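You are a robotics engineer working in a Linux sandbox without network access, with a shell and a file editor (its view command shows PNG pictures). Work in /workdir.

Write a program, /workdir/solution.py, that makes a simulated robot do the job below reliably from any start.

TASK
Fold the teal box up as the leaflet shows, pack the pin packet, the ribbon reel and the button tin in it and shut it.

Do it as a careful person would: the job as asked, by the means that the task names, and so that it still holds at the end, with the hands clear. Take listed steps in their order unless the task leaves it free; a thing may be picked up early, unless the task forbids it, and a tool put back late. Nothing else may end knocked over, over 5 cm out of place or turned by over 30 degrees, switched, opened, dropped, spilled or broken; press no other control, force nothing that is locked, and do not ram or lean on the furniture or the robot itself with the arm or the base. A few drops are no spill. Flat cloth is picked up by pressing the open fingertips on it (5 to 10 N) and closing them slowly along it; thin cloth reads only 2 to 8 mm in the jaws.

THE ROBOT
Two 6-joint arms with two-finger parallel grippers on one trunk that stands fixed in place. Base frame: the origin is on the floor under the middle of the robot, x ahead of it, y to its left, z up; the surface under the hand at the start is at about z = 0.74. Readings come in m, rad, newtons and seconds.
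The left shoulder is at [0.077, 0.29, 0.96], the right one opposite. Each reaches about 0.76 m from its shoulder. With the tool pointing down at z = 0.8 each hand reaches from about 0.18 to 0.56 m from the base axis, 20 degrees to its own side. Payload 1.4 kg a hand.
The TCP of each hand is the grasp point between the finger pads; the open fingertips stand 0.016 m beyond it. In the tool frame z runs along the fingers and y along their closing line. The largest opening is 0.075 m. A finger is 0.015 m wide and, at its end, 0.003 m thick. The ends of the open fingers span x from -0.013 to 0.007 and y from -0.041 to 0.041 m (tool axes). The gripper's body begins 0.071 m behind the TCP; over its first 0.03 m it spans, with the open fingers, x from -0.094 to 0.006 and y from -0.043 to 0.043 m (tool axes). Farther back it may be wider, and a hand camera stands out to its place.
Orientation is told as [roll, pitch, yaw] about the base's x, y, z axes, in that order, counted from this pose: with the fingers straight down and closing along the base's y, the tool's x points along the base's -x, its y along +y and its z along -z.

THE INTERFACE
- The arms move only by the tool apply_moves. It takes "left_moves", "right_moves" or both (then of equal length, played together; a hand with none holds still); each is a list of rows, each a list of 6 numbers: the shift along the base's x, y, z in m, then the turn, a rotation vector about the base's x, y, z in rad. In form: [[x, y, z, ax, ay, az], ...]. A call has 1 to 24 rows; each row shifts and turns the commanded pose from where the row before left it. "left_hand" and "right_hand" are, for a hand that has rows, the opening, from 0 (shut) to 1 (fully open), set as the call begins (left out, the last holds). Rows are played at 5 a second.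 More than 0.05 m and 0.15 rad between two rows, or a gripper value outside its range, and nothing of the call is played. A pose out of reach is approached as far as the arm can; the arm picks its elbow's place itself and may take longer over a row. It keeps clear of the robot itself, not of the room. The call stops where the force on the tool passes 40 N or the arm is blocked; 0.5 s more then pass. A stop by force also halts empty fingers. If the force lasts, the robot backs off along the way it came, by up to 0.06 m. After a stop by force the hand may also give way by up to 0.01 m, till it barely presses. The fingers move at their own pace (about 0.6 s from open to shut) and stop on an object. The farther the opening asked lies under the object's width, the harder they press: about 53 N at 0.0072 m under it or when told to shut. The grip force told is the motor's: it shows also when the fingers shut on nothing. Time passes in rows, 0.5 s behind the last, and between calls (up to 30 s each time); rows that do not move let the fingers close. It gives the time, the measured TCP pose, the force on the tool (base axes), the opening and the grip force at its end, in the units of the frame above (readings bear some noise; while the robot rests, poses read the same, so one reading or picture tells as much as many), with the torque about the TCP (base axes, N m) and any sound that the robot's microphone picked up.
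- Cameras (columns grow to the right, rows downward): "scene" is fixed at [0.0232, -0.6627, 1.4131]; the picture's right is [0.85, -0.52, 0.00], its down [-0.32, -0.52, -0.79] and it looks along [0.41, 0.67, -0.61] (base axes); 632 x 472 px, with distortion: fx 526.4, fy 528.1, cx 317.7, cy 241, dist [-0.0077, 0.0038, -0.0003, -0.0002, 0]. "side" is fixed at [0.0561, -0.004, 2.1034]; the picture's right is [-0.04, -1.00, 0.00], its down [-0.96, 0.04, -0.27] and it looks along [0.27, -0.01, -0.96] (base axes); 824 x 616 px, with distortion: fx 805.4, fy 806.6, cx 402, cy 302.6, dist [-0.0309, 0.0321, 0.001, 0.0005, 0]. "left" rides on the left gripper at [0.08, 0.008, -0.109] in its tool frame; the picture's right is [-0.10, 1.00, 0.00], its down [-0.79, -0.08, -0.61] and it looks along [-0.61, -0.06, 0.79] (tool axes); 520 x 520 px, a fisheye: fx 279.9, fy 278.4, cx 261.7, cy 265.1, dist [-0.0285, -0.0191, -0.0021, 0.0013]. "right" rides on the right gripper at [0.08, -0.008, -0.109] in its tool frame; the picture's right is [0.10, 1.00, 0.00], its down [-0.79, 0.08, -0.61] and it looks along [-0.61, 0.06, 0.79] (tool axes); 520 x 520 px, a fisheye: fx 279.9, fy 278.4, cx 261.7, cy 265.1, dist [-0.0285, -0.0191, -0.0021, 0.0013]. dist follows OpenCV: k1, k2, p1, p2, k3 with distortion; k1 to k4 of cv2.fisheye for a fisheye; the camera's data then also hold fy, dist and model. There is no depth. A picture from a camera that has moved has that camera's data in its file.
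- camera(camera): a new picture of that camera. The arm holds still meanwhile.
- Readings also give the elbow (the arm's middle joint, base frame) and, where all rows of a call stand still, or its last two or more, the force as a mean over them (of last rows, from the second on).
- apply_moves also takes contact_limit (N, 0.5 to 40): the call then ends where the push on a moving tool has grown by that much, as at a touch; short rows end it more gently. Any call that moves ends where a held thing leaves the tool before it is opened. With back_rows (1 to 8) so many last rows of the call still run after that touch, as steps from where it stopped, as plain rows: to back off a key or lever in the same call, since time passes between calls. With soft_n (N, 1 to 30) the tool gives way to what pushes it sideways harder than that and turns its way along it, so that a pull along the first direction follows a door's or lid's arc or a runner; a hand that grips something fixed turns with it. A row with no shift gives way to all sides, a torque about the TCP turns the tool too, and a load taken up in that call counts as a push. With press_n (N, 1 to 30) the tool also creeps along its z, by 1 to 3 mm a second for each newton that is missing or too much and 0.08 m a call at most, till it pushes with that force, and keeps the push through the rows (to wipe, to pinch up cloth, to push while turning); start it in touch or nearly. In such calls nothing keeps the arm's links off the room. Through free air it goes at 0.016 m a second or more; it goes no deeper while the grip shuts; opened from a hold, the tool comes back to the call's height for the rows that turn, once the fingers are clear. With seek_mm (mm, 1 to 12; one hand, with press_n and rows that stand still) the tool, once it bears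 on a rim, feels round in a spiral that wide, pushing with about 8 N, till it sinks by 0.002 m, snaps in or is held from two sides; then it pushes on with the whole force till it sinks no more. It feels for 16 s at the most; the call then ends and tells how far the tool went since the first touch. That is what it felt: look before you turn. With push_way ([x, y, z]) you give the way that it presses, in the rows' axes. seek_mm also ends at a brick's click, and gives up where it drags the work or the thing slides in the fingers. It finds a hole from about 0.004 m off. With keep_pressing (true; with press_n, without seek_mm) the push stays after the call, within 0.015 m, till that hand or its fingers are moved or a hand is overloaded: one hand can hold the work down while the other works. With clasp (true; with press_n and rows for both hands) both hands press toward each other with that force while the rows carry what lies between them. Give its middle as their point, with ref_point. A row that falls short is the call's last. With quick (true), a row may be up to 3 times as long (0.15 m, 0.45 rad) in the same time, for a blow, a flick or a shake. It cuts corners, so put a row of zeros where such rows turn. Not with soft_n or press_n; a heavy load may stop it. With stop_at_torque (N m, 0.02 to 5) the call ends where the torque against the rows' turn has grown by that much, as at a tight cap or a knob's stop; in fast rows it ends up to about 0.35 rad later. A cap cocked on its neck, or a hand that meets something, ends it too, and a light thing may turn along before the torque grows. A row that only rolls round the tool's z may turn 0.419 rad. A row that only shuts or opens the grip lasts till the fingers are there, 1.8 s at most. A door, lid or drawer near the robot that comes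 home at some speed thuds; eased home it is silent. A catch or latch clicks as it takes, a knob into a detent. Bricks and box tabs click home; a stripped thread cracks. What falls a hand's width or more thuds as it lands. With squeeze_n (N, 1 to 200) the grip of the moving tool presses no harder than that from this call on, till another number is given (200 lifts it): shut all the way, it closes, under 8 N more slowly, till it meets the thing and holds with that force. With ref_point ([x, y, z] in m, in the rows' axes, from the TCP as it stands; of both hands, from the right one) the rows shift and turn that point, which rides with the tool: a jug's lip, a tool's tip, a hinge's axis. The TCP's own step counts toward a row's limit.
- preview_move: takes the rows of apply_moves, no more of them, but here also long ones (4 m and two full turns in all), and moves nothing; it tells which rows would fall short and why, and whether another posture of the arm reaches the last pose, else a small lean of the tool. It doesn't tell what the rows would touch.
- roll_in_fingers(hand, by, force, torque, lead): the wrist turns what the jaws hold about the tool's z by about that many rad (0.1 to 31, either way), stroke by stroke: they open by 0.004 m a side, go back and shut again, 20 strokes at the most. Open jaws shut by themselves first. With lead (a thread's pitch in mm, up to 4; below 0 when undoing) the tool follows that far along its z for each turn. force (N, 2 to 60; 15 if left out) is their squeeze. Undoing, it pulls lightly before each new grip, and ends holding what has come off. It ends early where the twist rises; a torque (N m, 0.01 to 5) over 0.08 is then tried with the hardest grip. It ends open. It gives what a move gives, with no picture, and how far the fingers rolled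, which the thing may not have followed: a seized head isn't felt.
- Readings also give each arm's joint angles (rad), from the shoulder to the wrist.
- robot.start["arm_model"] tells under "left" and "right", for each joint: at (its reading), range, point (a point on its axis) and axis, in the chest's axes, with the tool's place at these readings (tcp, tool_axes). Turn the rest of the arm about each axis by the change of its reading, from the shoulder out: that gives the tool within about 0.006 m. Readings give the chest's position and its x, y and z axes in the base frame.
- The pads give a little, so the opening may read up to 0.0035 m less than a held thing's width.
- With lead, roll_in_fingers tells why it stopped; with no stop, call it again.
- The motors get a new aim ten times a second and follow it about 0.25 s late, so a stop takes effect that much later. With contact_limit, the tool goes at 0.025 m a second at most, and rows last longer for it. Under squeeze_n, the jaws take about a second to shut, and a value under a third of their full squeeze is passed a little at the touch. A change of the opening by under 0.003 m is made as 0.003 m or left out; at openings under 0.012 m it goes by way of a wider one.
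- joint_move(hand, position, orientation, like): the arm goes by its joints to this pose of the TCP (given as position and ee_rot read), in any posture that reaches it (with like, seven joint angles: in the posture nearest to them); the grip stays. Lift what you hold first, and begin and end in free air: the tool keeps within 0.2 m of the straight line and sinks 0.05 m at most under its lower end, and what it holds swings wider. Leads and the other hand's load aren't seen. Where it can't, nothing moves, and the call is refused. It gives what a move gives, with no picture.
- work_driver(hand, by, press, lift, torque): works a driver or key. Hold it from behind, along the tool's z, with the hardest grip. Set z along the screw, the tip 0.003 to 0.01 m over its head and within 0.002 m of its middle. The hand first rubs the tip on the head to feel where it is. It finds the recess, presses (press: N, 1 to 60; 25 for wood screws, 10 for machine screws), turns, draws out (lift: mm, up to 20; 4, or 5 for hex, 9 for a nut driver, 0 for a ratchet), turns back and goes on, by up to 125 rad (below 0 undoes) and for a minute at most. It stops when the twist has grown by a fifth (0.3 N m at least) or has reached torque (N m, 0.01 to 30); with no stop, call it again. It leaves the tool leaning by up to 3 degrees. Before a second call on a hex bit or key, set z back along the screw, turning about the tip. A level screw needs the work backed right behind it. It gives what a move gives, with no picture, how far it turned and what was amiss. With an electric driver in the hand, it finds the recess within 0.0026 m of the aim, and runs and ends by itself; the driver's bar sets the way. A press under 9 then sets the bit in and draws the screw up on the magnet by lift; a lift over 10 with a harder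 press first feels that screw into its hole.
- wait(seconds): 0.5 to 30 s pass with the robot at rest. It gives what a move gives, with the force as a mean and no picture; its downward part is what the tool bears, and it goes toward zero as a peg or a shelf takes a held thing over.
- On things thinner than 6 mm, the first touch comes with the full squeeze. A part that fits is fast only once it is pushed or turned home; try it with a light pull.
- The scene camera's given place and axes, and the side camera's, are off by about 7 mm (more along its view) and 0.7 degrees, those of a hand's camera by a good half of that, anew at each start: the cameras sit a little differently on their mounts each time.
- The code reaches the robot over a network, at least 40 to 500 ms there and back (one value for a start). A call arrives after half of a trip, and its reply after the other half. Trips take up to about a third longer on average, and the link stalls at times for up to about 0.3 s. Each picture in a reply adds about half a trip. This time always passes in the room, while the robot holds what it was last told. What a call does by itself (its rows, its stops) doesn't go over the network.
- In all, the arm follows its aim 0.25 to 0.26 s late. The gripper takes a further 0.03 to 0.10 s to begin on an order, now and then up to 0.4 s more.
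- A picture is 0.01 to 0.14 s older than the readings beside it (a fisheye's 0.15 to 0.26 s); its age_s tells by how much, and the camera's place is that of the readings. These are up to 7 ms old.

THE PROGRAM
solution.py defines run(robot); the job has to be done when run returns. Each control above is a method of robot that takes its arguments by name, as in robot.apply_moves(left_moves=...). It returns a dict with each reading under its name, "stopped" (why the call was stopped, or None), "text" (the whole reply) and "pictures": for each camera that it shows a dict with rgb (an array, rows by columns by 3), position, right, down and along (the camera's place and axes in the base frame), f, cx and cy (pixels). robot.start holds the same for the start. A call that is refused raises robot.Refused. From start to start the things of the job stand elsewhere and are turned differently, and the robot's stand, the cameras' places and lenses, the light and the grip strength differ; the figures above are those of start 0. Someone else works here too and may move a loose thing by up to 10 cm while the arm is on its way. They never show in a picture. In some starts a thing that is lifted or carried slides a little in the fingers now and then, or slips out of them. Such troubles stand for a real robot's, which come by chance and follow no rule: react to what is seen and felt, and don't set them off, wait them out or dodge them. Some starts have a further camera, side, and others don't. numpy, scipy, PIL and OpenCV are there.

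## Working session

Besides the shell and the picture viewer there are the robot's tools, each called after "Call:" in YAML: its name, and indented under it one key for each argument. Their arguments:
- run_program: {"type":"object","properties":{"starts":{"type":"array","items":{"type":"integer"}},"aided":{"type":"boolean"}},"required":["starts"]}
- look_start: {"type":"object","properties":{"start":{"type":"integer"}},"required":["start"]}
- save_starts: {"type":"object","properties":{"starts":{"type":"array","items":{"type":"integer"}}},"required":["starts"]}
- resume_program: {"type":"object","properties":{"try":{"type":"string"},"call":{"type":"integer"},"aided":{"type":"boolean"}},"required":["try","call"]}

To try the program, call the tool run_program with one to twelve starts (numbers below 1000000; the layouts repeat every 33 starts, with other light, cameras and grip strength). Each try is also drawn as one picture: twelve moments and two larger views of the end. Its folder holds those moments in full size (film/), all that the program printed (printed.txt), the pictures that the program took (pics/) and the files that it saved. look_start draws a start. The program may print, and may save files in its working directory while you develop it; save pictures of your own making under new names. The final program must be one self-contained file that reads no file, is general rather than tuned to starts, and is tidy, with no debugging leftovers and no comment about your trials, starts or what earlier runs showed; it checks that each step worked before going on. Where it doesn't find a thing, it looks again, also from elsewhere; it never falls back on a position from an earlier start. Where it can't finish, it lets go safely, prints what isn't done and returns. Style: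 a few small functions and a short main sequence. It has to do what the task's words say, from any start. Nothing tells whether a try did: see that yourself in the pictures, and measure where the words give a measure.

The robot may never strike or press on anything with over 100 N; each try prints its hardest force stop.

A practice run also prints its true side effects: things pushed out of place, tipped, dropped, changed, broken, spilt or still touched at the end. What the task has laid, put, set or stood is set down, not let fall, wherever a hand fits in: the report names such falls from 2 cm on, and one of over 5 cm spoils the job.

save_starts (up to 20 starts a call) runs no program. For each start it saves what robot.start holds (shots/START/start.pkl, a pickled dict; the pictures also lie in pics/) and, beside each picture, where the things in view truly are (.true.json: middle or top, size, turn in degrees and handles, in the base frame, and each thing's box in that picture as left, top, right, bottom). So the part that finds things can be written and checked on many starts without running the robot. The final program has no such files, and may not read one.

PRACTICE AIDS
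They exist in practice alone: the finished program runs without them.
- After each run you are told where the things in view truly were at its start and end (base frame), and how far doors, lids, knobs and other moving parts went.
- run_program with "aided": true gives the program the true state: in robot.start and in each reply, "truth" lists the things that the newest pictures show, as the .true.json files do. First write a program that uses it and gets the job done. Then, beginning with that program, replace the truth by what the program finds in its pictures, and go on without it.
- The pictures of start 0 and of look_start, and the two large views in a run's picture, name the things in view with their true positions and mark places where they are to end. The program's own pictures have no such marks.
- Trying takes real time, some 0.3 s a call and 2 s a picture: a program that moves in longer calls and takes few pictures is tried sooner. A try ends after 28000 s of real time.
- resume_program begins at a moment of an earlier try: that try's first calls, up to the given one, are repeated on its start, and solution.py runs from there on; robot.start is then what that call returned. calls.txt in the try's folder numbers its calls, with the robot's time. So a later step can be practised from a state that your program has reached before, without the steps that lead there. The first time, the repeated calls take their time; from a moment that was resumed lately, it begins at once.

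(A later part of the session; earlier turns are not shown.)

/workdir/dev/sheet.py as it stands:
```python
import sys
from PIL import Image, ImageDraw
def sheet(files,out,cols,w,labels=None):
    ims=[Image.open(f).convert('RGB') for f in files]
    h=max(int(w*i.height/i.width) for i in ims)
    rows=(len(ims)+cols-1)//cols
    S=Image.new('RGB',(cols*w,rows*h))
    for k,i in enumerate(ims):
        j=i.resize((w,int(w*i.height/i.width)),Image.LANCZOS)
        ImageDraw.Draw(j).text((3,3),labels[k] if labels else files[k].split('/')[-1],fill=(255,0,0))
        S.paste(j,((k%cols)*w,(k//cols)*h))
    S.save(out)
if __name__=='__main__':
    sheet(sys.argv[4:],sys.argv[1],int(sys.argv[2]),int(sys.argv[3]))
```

View /workdir/view/a.png

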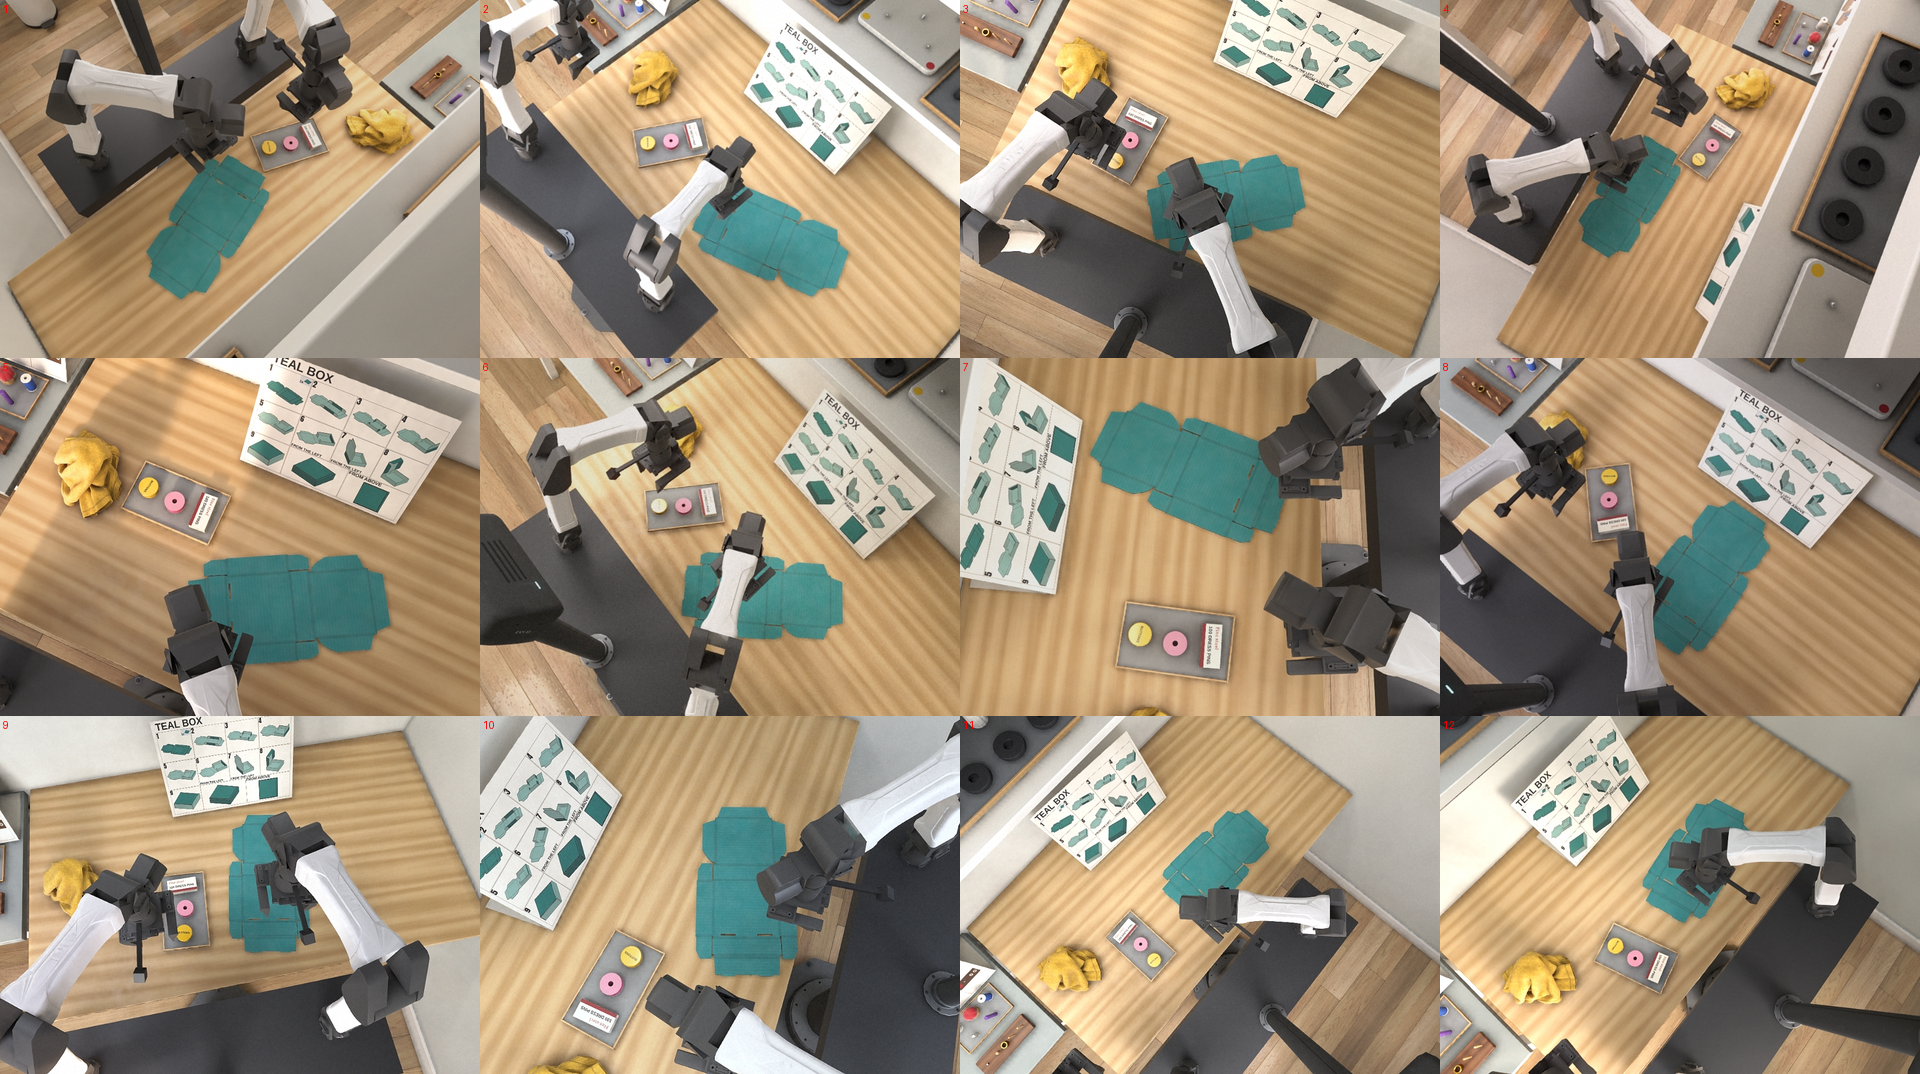

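View /workdir/view/b.png

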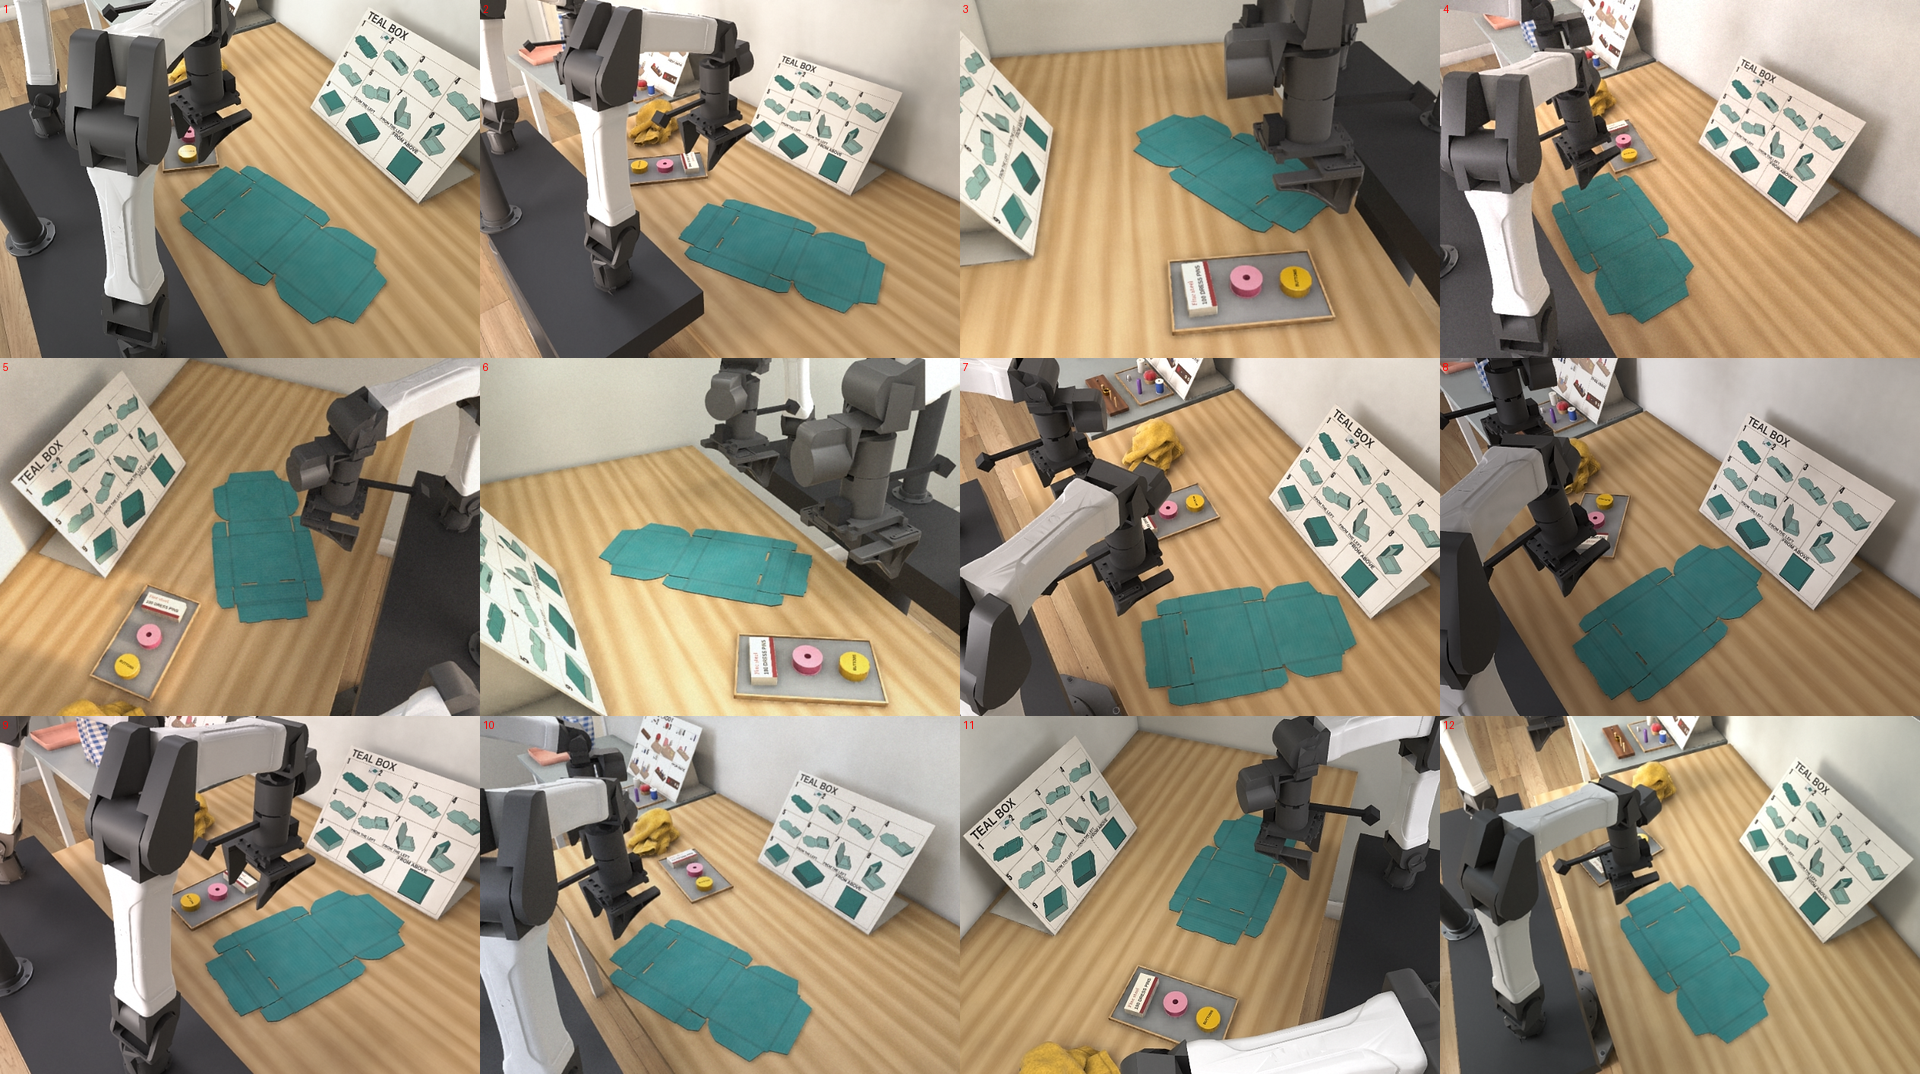

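```bash
cd /workdir; python3 -c "
import cv2,numpy as np
im=cv2.imread('shots/5/pics/000_side.png'); print(im.shape)
cv2.imwrite('view/a.png',cv2.resize(im[0:320,400:824],None,fx=4,fy=4,interpolation=cv2.INTER_CUBIC))
"
python3 -c "
import sys; sys.path.insert(0,'dev')
from sheet import sheet
sheet([f'shots/{s}/pics/000_side.png' for s in range(13,33)],'view/b.png',5,390,[str(s) for s in range(13,33)])
"
```

```text
(616, 824, 3)
```

View /workdir/view/a.png

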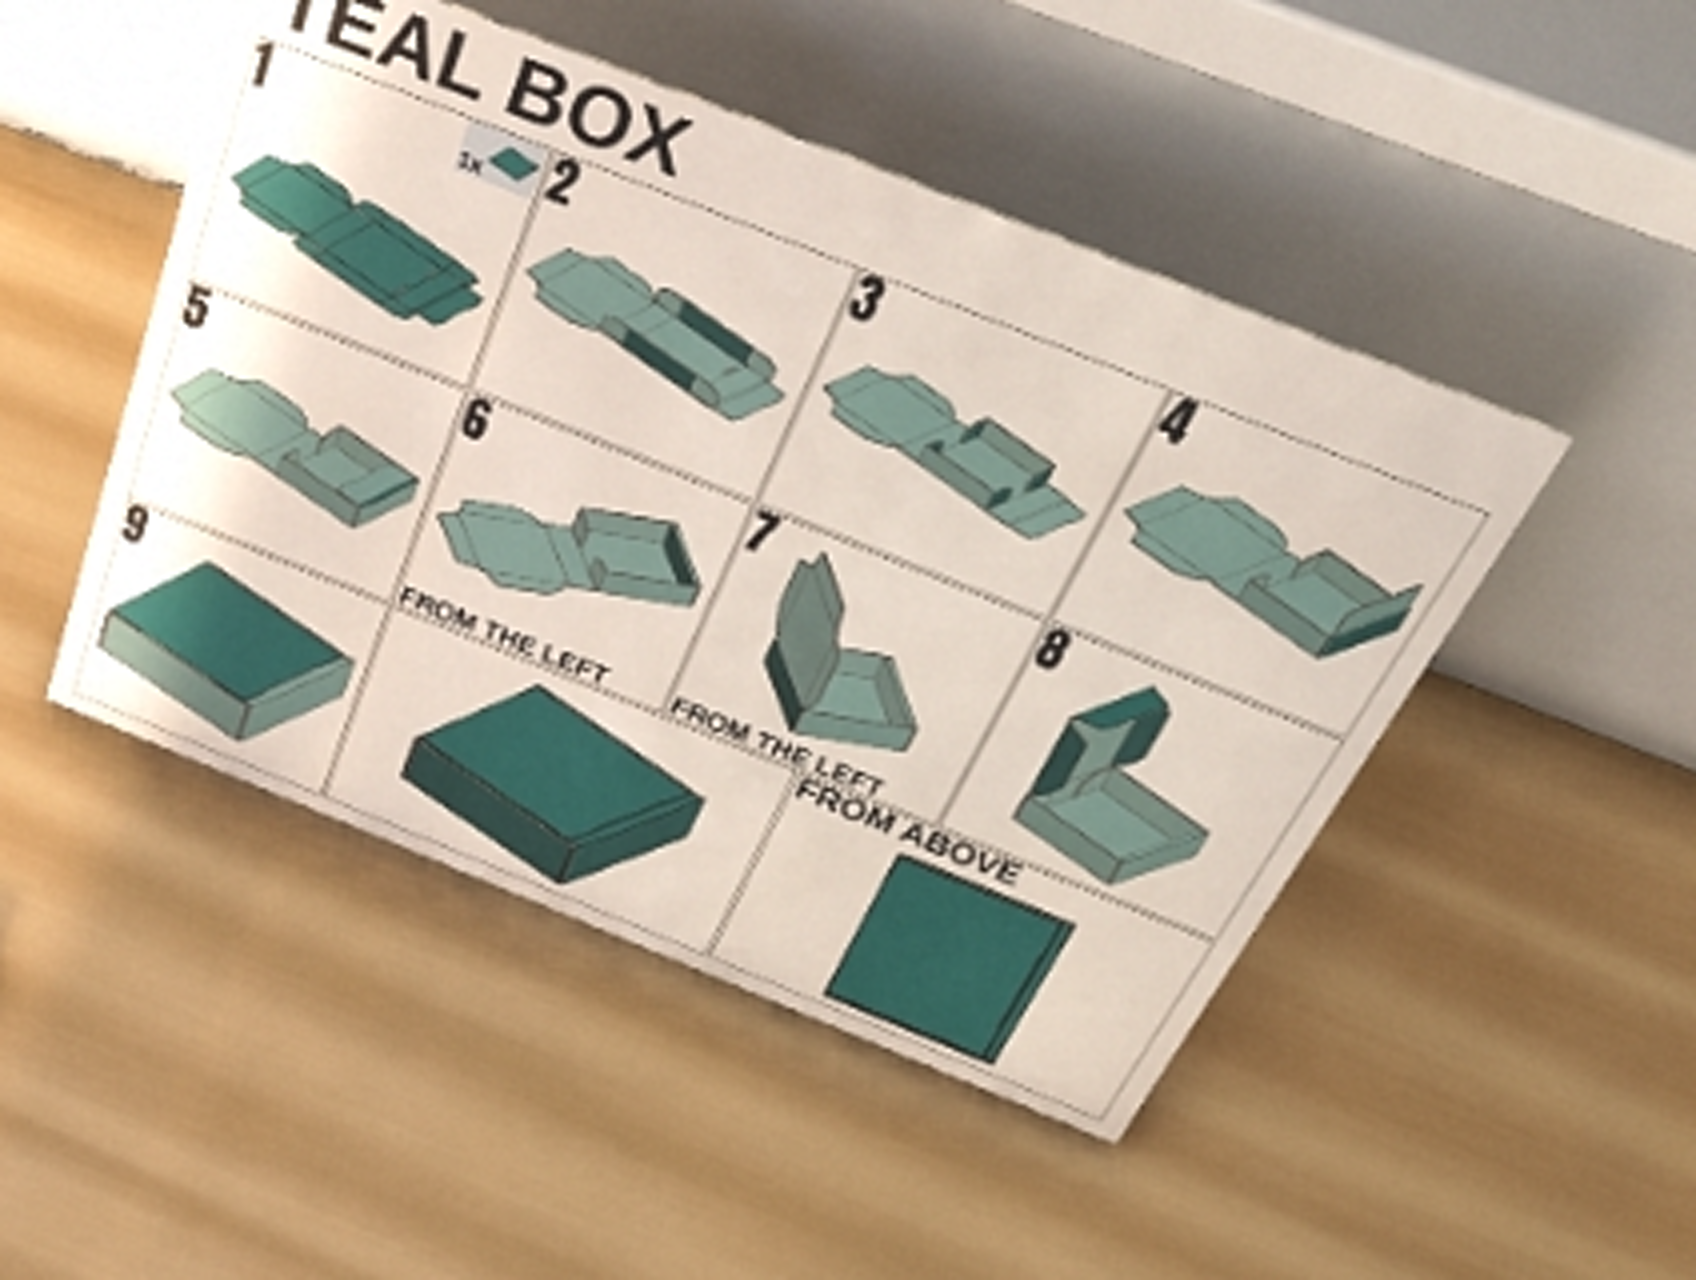

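View /workdir/view/b.png

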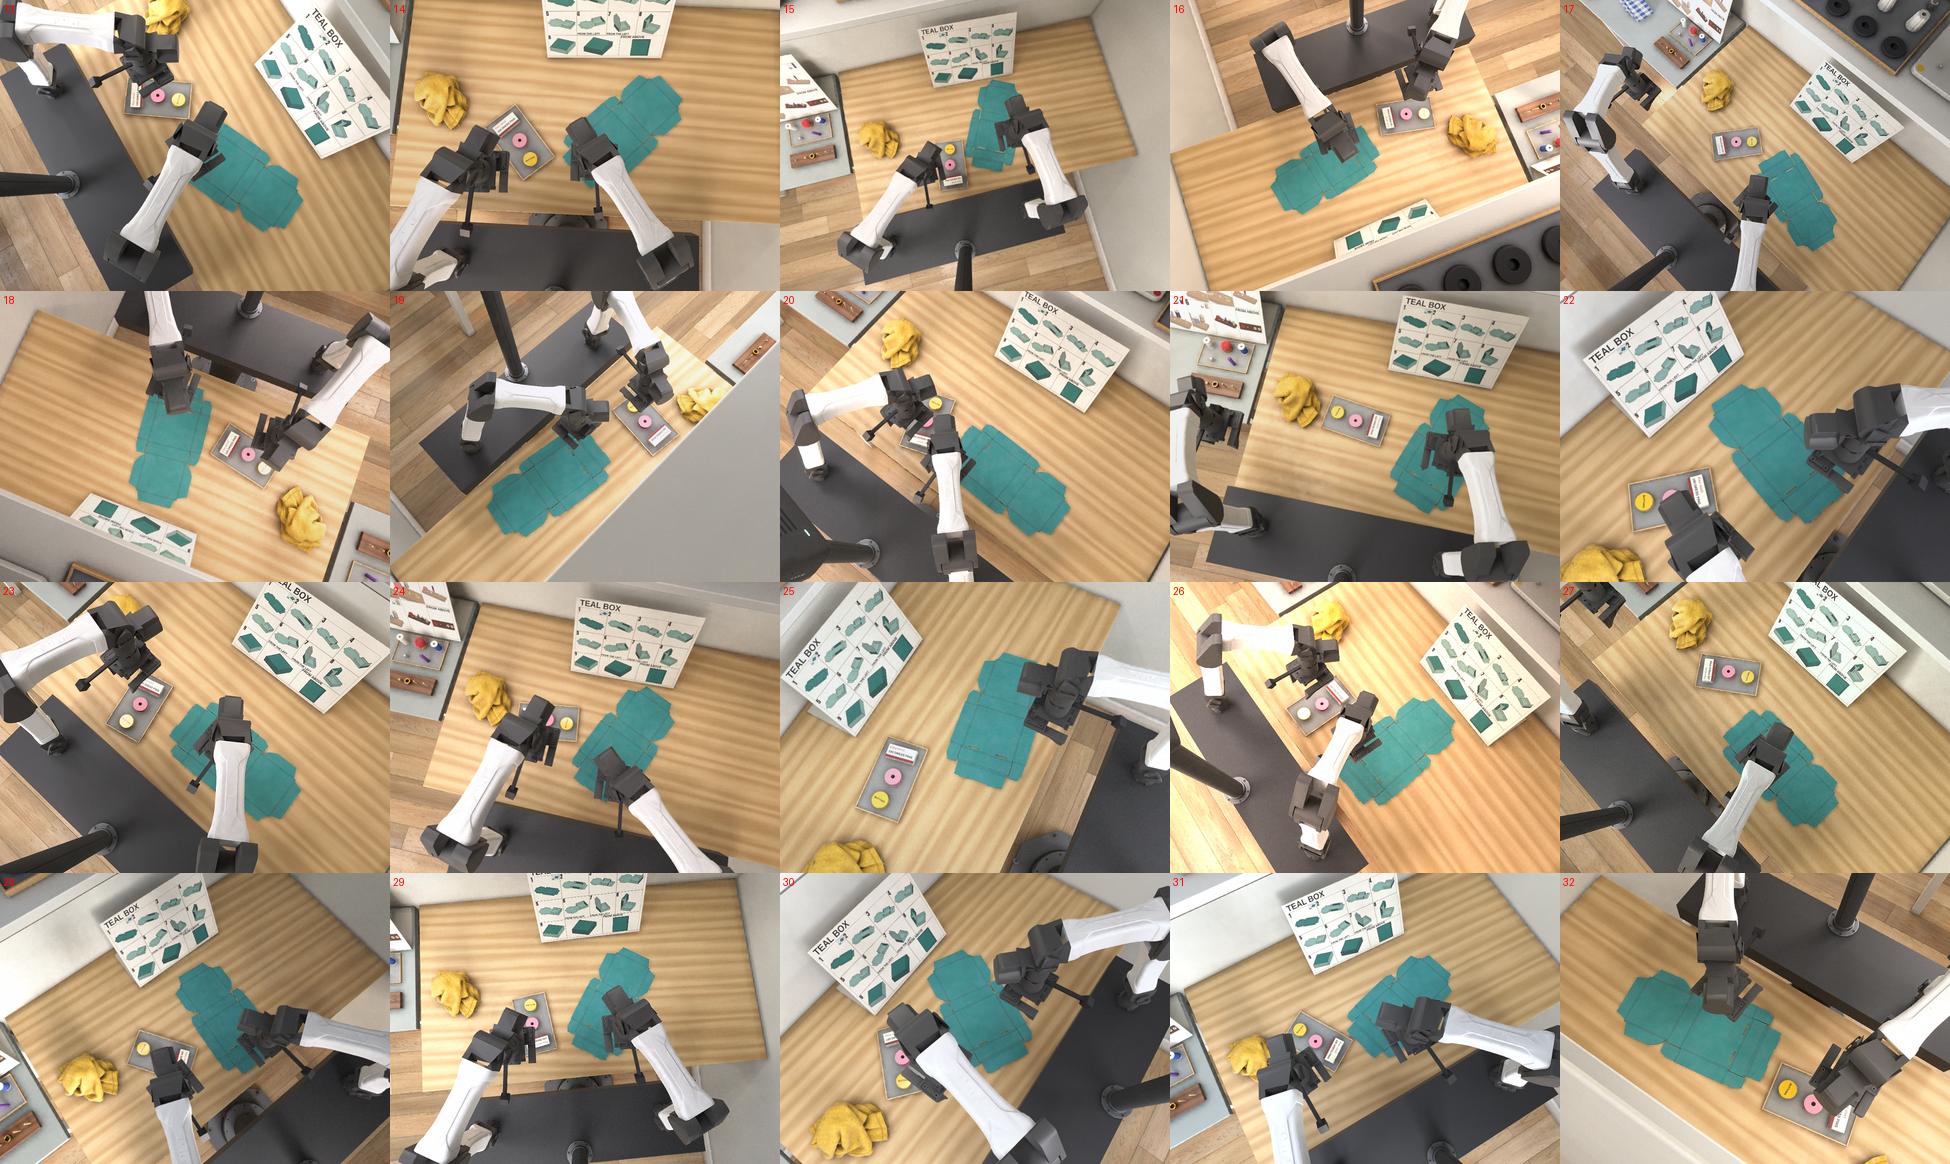

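```bash
cd /workdir; cat > dev/geo.py <<'E'
import json,glob,pickle,numpy as np,collections
acc=collections.defaultdict(lambda:collections.defaultdict(list))
POSE={}
for s in range(33):
    T={}
    for f in glob.glob(f'shots/{s}/pics/*.true.json'):
        for t in json.load(open(f))['things']: T[t['name']]=t
    b=T['teal box']; c=np.array(b['centre'])
    # yaw from ears
    a=np.array(T['teal box left back ear']['centre'])+np.array(T['teal box right back ear']['centre'])-np.array(T['teal box left front ear']['centre'])-np.array(T['teal box right front ear']['centre'])
    a2=np.array(T['teal box right back ear']['centre'])+np.array(T['teal box right front ear']['centre'])-np.array(T['teal box left front ear']['centre'])-np.array(T['teal box left back ear']['centre'])
    yaw=0.5*np.angle(np.exp(1j*(np.arctan2(a[1],a[0])-np.pi/2))*np.exp(1j*np.arctan2(a2[1],a2[0]))*np.exp(-2j*np.radians(b['yaw'])))+np.radians(b['yaw'])
    POSE[s]=(c[0],c[1],yaw)
    R=np.array([[np.cos(yaw),-np.sin(yaw),0],[np.sin(yaw),np.cos(yaw),0],[0,0,1]])
    for n,t in T.items():
        if n.startswith('teal'):
            for k in ['centre','pivot','top']:
                if k in t: acc[n][k].append(R.T@(np.array(t[k])-c))
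            if 'handles' in t: acc[n]['handle'].append(R.T@(np.array(t['handles'][0])-c))
            if 'axis' in t: acc[n]['axis'].append(R.T@np.array(t['axis'])/1000)
            if 'shut_open' in t: acc[n]['so'].append(np.array(t['shut_open']+[t['now']])/1000)
for n in acc:
    print(n,{k:(np.round(np.mean(v,0)*1000,1).tolist(),len(v)) for k,v in acc[n].items()})
pickle.dump(POSE,open('dev/pose.pkl','wb'))
E
python3 dev/geo.py
cat > dev/cam.py <<'E'
import numpy as np, cv2
def project(cam,P):
    P=np.asarray(P,float)
    d=P-np.asarray(cam['position'])
    x=d@np.asarray(cam['right']);y=d@np.asarray(cam['down']);z=d@np.asarray(cam['along'])
    k=cam['dist']
    if cam['model']=='fisheye':
        r=np.hypot(x,y);th=np.arctan2(r,z);t2=th*th
        td=th*(1+t2*(k[0]+t2*(k[1]+t2*(k[2]+t2*k[3]))))
        s=td/np.maximum(r,1e-9);u=x*s;v=y*s
    else:
        a=x/z;b=y/z;r2=a*a+b*b
        g=1+r2*(k[0]+r2*(k[1]+r2*k[4]))
        u=a*g+2*k[2]*a*b+k[3]*(r2+2*a*a);v=b*g+k[2]*(r2+2*b*b)+2*k[3]*a*b
    return np.stack([cam['f']*u+cam['cx'],cam['fy']*v+cam['cy']],-1)
E
cat > dev/avg.py <<'E'
import pickle,numpy as np,cv2,sys
sys.path.insert(0,'dev')
from cam import project
POSE=pickle.load(open('dev/pose.pkl','rb'))
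res=0.0005
xs=np.arange(-0.16,0.16,res);ys=np.arange(0.35,-0.21,-res)
X,Y=np.meshgrid(xs,ys)
ims=[]
for s in range(33):
    d=pickle.load(open(f'shots/{s}/start.pkl','rb'))
    for c in ['side','scene']:
        cam=d['pictures'][c];cx,cy,yaw=POSE[s]
        P=np.stack([cx+np.cos(yaw)*X-np.sin(yaw)*Y,cy+np.sin(yaw)*X+np.cos(yaw)*Y,0*X+0.742],-1)
        uv=project(cam,P).astype(np.float32)
        w=cv2.remap(cam['rgb'],uv[...,0],uv[...,1],cv2.INTER_CUBIC)
        wf=w.astype(np.float32)
        t=(wf[...,1]+wf[...,2]-2*wf[...,0])/(wf.sum(-1)+10)
        m=(t>0.15)
        ims.append((m.sum(),s,c,w,t))
ims.sort(key=lambda a:-a[0])
print([(a[0],a[1],a[2]) for a in ims[:30]])
pickle.dump([a for a in ims[:24]],open('dev/rect.pkl','wb'))
cv2.imwrite('view/a.png',np.hstack([a[3][...,::-1] for a in ims if a[2]=='side'][:3]))
E
python3 dev/avg.py
```

```text
Traceback (most recent call last):
  File "/workdir/dev/geo.py", line 10, in <module>
    a=np.array(T['teal box left back ear']['centre'])+np.array(T['teal box right back ear']['centre'])-np.array(T['teal box left front ear']['centre'])-np.array(T['teal box right front ear']['centre'])
               ~^^^^^^^^^^^^^^^^^^^^^^^^^^
KeyError: 'teal box left back ear'
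Traceback (most recent call last):
  File "/workdir/dev/avg.py", line 4, in <module>
    POSE=pickle.load(open('dev/pose.pkl','rb'))
                     ~~~~^^^^^^^^^^^^^^^^^^^^^
FileNotFoundError: [Errno 2] No such file or directory: 'dev/pose.pkl'
```

View /workdir/view/a.png

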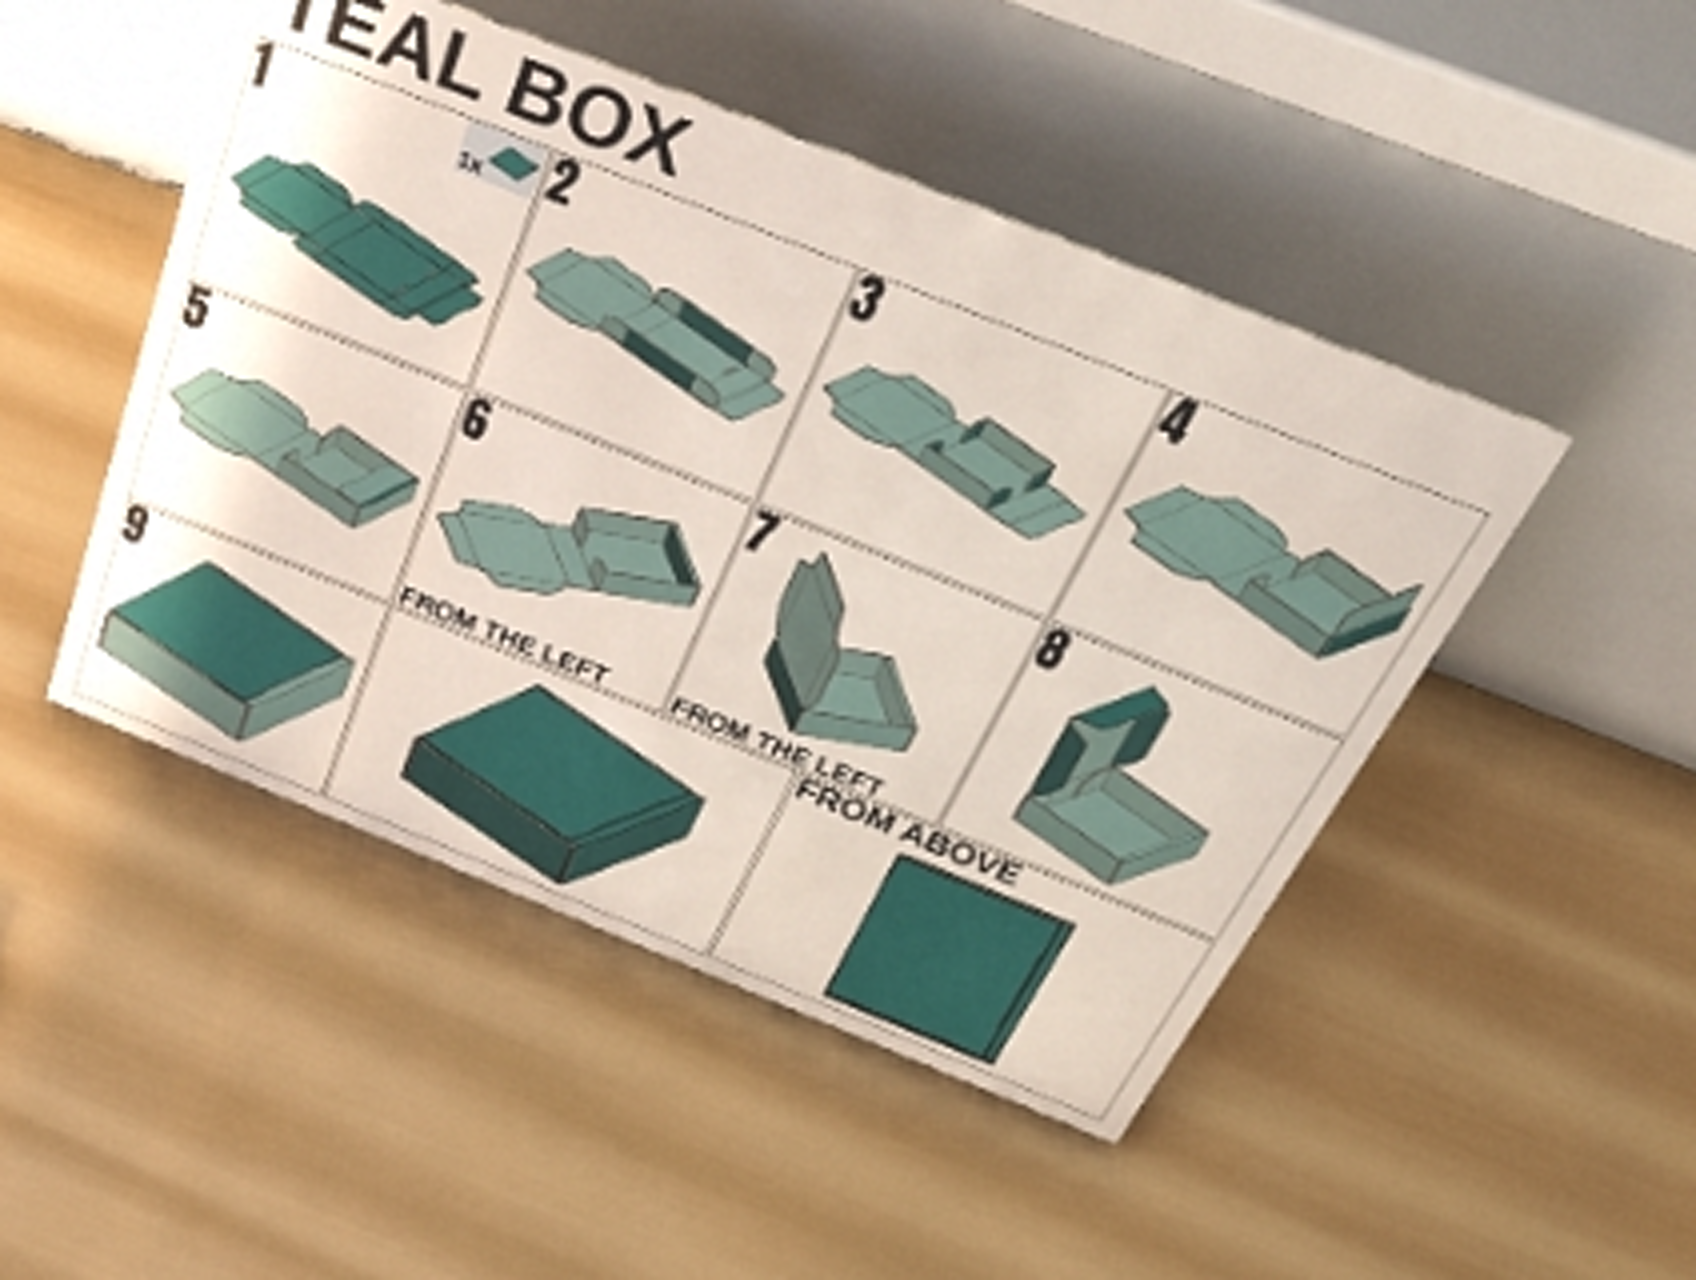

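```bash
cd /workdir; cat > dev/geo.py <<'E'
import json,glob,pickle,numpy as np,collections
TT={}
for s in range(33):
    T={}
    for f in glob.glob(f'shots/{s}/pics/*.true.json'):
        for t in json.load(open(f))['things']: T[t['name']]=t
    TT[s]=T
POSE={s:(*TT[s]['teal box']['centre'][:2],np.radians(TT[s]['teal box']['yaw'])) for s in TT}
for it in range(3):
  acc=collections.defaultdict(lambda:collections.defaultdict(list))
  for s,T in TT.items():
    cx,cy,yaw=POSE[s];c=np.array([cx,cy,0.74])
    R=np.array([[np.cos(yaw),-np.sin(yaw),0],[np.sin(yaw),np.cos(yaw),0],[0,0,1]])
    for n,t in T.items():
        if n.startswith('teal'):
            for k in ['centre','pivot','top']:
                if k in t: acc[n][k].append(R.T@(np.array(t[k])-c))
            if 'handles' in t: acc[n]['handle'].append(R.T@(np.array(t['handles'][0])-c))
            if 'axis' in t: acc[n]['axis'].append(R.T@np.array(t['axis'])/1000)
            if 'shut_open' in t: acc[n]['so'].append(np.array(t['shut_open']+[t['now']])/1000)
  for s,T in TT.items():
    A=[];B=[]
    for n,t in T.items():
        if n.startswith('teal'):
            for k in ['centre','pivot']:
                if k in t: A.append(complex(*np.mean(acc[n][k],0)[:2]));B.append(complex(*t[k][:2]))
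    A=np.array(A);B=np.array(B);y=np.angle(np.sum((B-B.mean())*np.conj(A-A.mean())));c=B.mean()-A.mean()*np.exp(1j*y)
    POSE[s]=(c.real,c.imag,y)
for n in acc:
    print(n,{k:(np.round(np.mean(v,0)*1000,1).tolist(),len(v)) for k,v in acc[n].items()})
pickle.dump(POSE,open('dev/pose.pkl','wb'))
E
python3 dev/geo.py;python3 dev/avg.py
```

```text
teal box {'centre': ([-0.0, -0.0, 1.0], 33)}
teal box inside {'top': ([0.0, 1.7, 3.0], 33)}
teal box inner wall {'centre': ([-0.1, -147.7, 1.0], 33), 'pivot': ([-0.1, -126.4, 1.0], 33), 'handle': ([-0.1, -160.7, 1.0], 33), 'axis': ([-1.0, 0.0, 0.0], 33), 'so': ([90.0, 0.0, 0.0], 33)}
teal box wall top {'centre': ([-0.0, -123.2, 1.0], 33), 'pivot': ([-0.0, -119.7, 1.0], 33), 'axis': ([-1.0, 0.0, 0.0], 33), 'so': ([90.0, 0.0, 0.0], 33)}
teal box front wall {'centre': ([-0.1, -98.3, 1.0], 33), 'pivot': ([-0.0, -76.6, 1.0], 33), 'axis': ([-1.0, 0.0, 0.0], 33), 'so': ([90.0, 0.0, 0.0], 33)}
teal box left front ear {'centre': ([-103.0, -100.2, 1.0], 29), 'pivot': ([-103.7, -73.1, 1.0], 29), 'handle': ([-94.2, -121.3, 1.0], 29), 'axis': ([-1.0, 0.0, 0.0], 29), 'so': ([90.0, 0.0, 0.0], 29)}
teal box right front ear {'centre': ([103.0, -100.4, 1.0], 33), 'pivot': ([103.7, -73.3, 1.0], 33), 'handle': ([98.8, -121.3, 1.0], 33), 'axis': ([-1.0, 0.0, 0.0], 33), 'so': ([90.0, 0.0, 0.0], 33)}
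teal box left side {'centre': ([-103.1, 0.1, 1.0], 32), 'pivot': ([-81.4, 0.0, 1.0], 32), 'axis': ([0.0, 1.0, 0.0], 32), 'so': ([90.0, 0.0, 0.0], 32)}
teal box right side {'centre': ([103.2, -0.2, 1.0], 33), 'pivot': ([81.6, -0.1, 1.0], 33), 'axis': ([-0.0, -1.0, 0.0], 33), 'so': ([90.0, 0.0, 0.0], 33)}
teal box back wall {'centre': ([0.2, 98.2, 1.0], 33), 'pivot': ([0.1, 76.6, 1.0], 33), 'axis': ([1.0, -0.0, 0.0], 33), 'so': ([90.0, 0.0, 0.0], 33)}
teal box left back ear {'centre': ([-102.8, 97.6, 1.0], 25), 'pivot': ([-103.6, 73.2, 1.0], 25), 'handle': ([-93.9, 115.6, 1.0], 25), 'axis': ([1.0, -0.0, 0.0], 25), 'so': ([90.0, 0.0, 0.0], 25)}
teal box right back ear {'centre': ([103.1, 97.4, 1.0], 33), 'pivot': ([103.9, 73.1, 1.0], 33), 'handle': ([98.9, 115.5, 1.0], 33), 'axis': ([1.0, -0.0, 0.0], 33), 'so': ([90.0, 0.0, 0.0], 33)}
teal box right lid wing {'centre': ([93.6, 193.9, 1.0], 10), 'pivot': ([77.1, 191.3, 1.0], 10), 'handle': ([104.3, 203.4, 1.0], 10), 'axis': ([-0.0, -1.0, 0.0], 10), 'so': ([90.0, 0.0, 0.0], 10)}
teal box lid {'centre': ([0.2, 191.1, 1.0], 5), 'pivot': ([0.3, 119.7, 1.0], 5), 'axis': ([1.0, 0.0, 0.0], 5), 'so': ([90.0, 0.0, 0.0], 5)}
[(np.int64(423312), 9, 'scene'), (np.int64(421157), 31, 'scene'), (np.int64(420276), 21, 'scene'), (np.int64(416149), 24, 'scene'), (np.int64(414227), 29, 'scene'), (np.int64(411723), 15, 'scene'), (np.int64(409447), 32, 'scene'), (np.int64(409414), 30, 'scene'), (np.int64(407870), 28, 'scene'), (np.int64(407249), 8, 'scene'), (np.int64(404689), 26, 'scene'), (np.int64(401366), 13, 'scene'), (np.int64(400730), 1, 'side'), (np.int64(400020), 12, 'scene'), (np.int64(400009), 4, 'scene'), (np.int64(399367), 2, 'scene'), (np.int64(398399), 0, 'scene'), (np.int64(396473), 16, 'scene'), (np.int64(395555), 20, 'scene'),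 (np.int64(394322), 5, 'scene'), (np.int64(394197), 7, 'scene'), (np.int64(393904), 22, 'scene'), (np.int64(393846), 10, 'scene'), (np.int64(393405), 25, 'scene'), (np.int64(390856), 19, 'scene'), (np.int64(390796), 1, 'scene'), (np.int64(388279), 30, 'side'), (np.int64(386346), 19, 'side'), (np.int64(384670), 7, 'side'), (np.int64(378287), 6, 'scene')]
```

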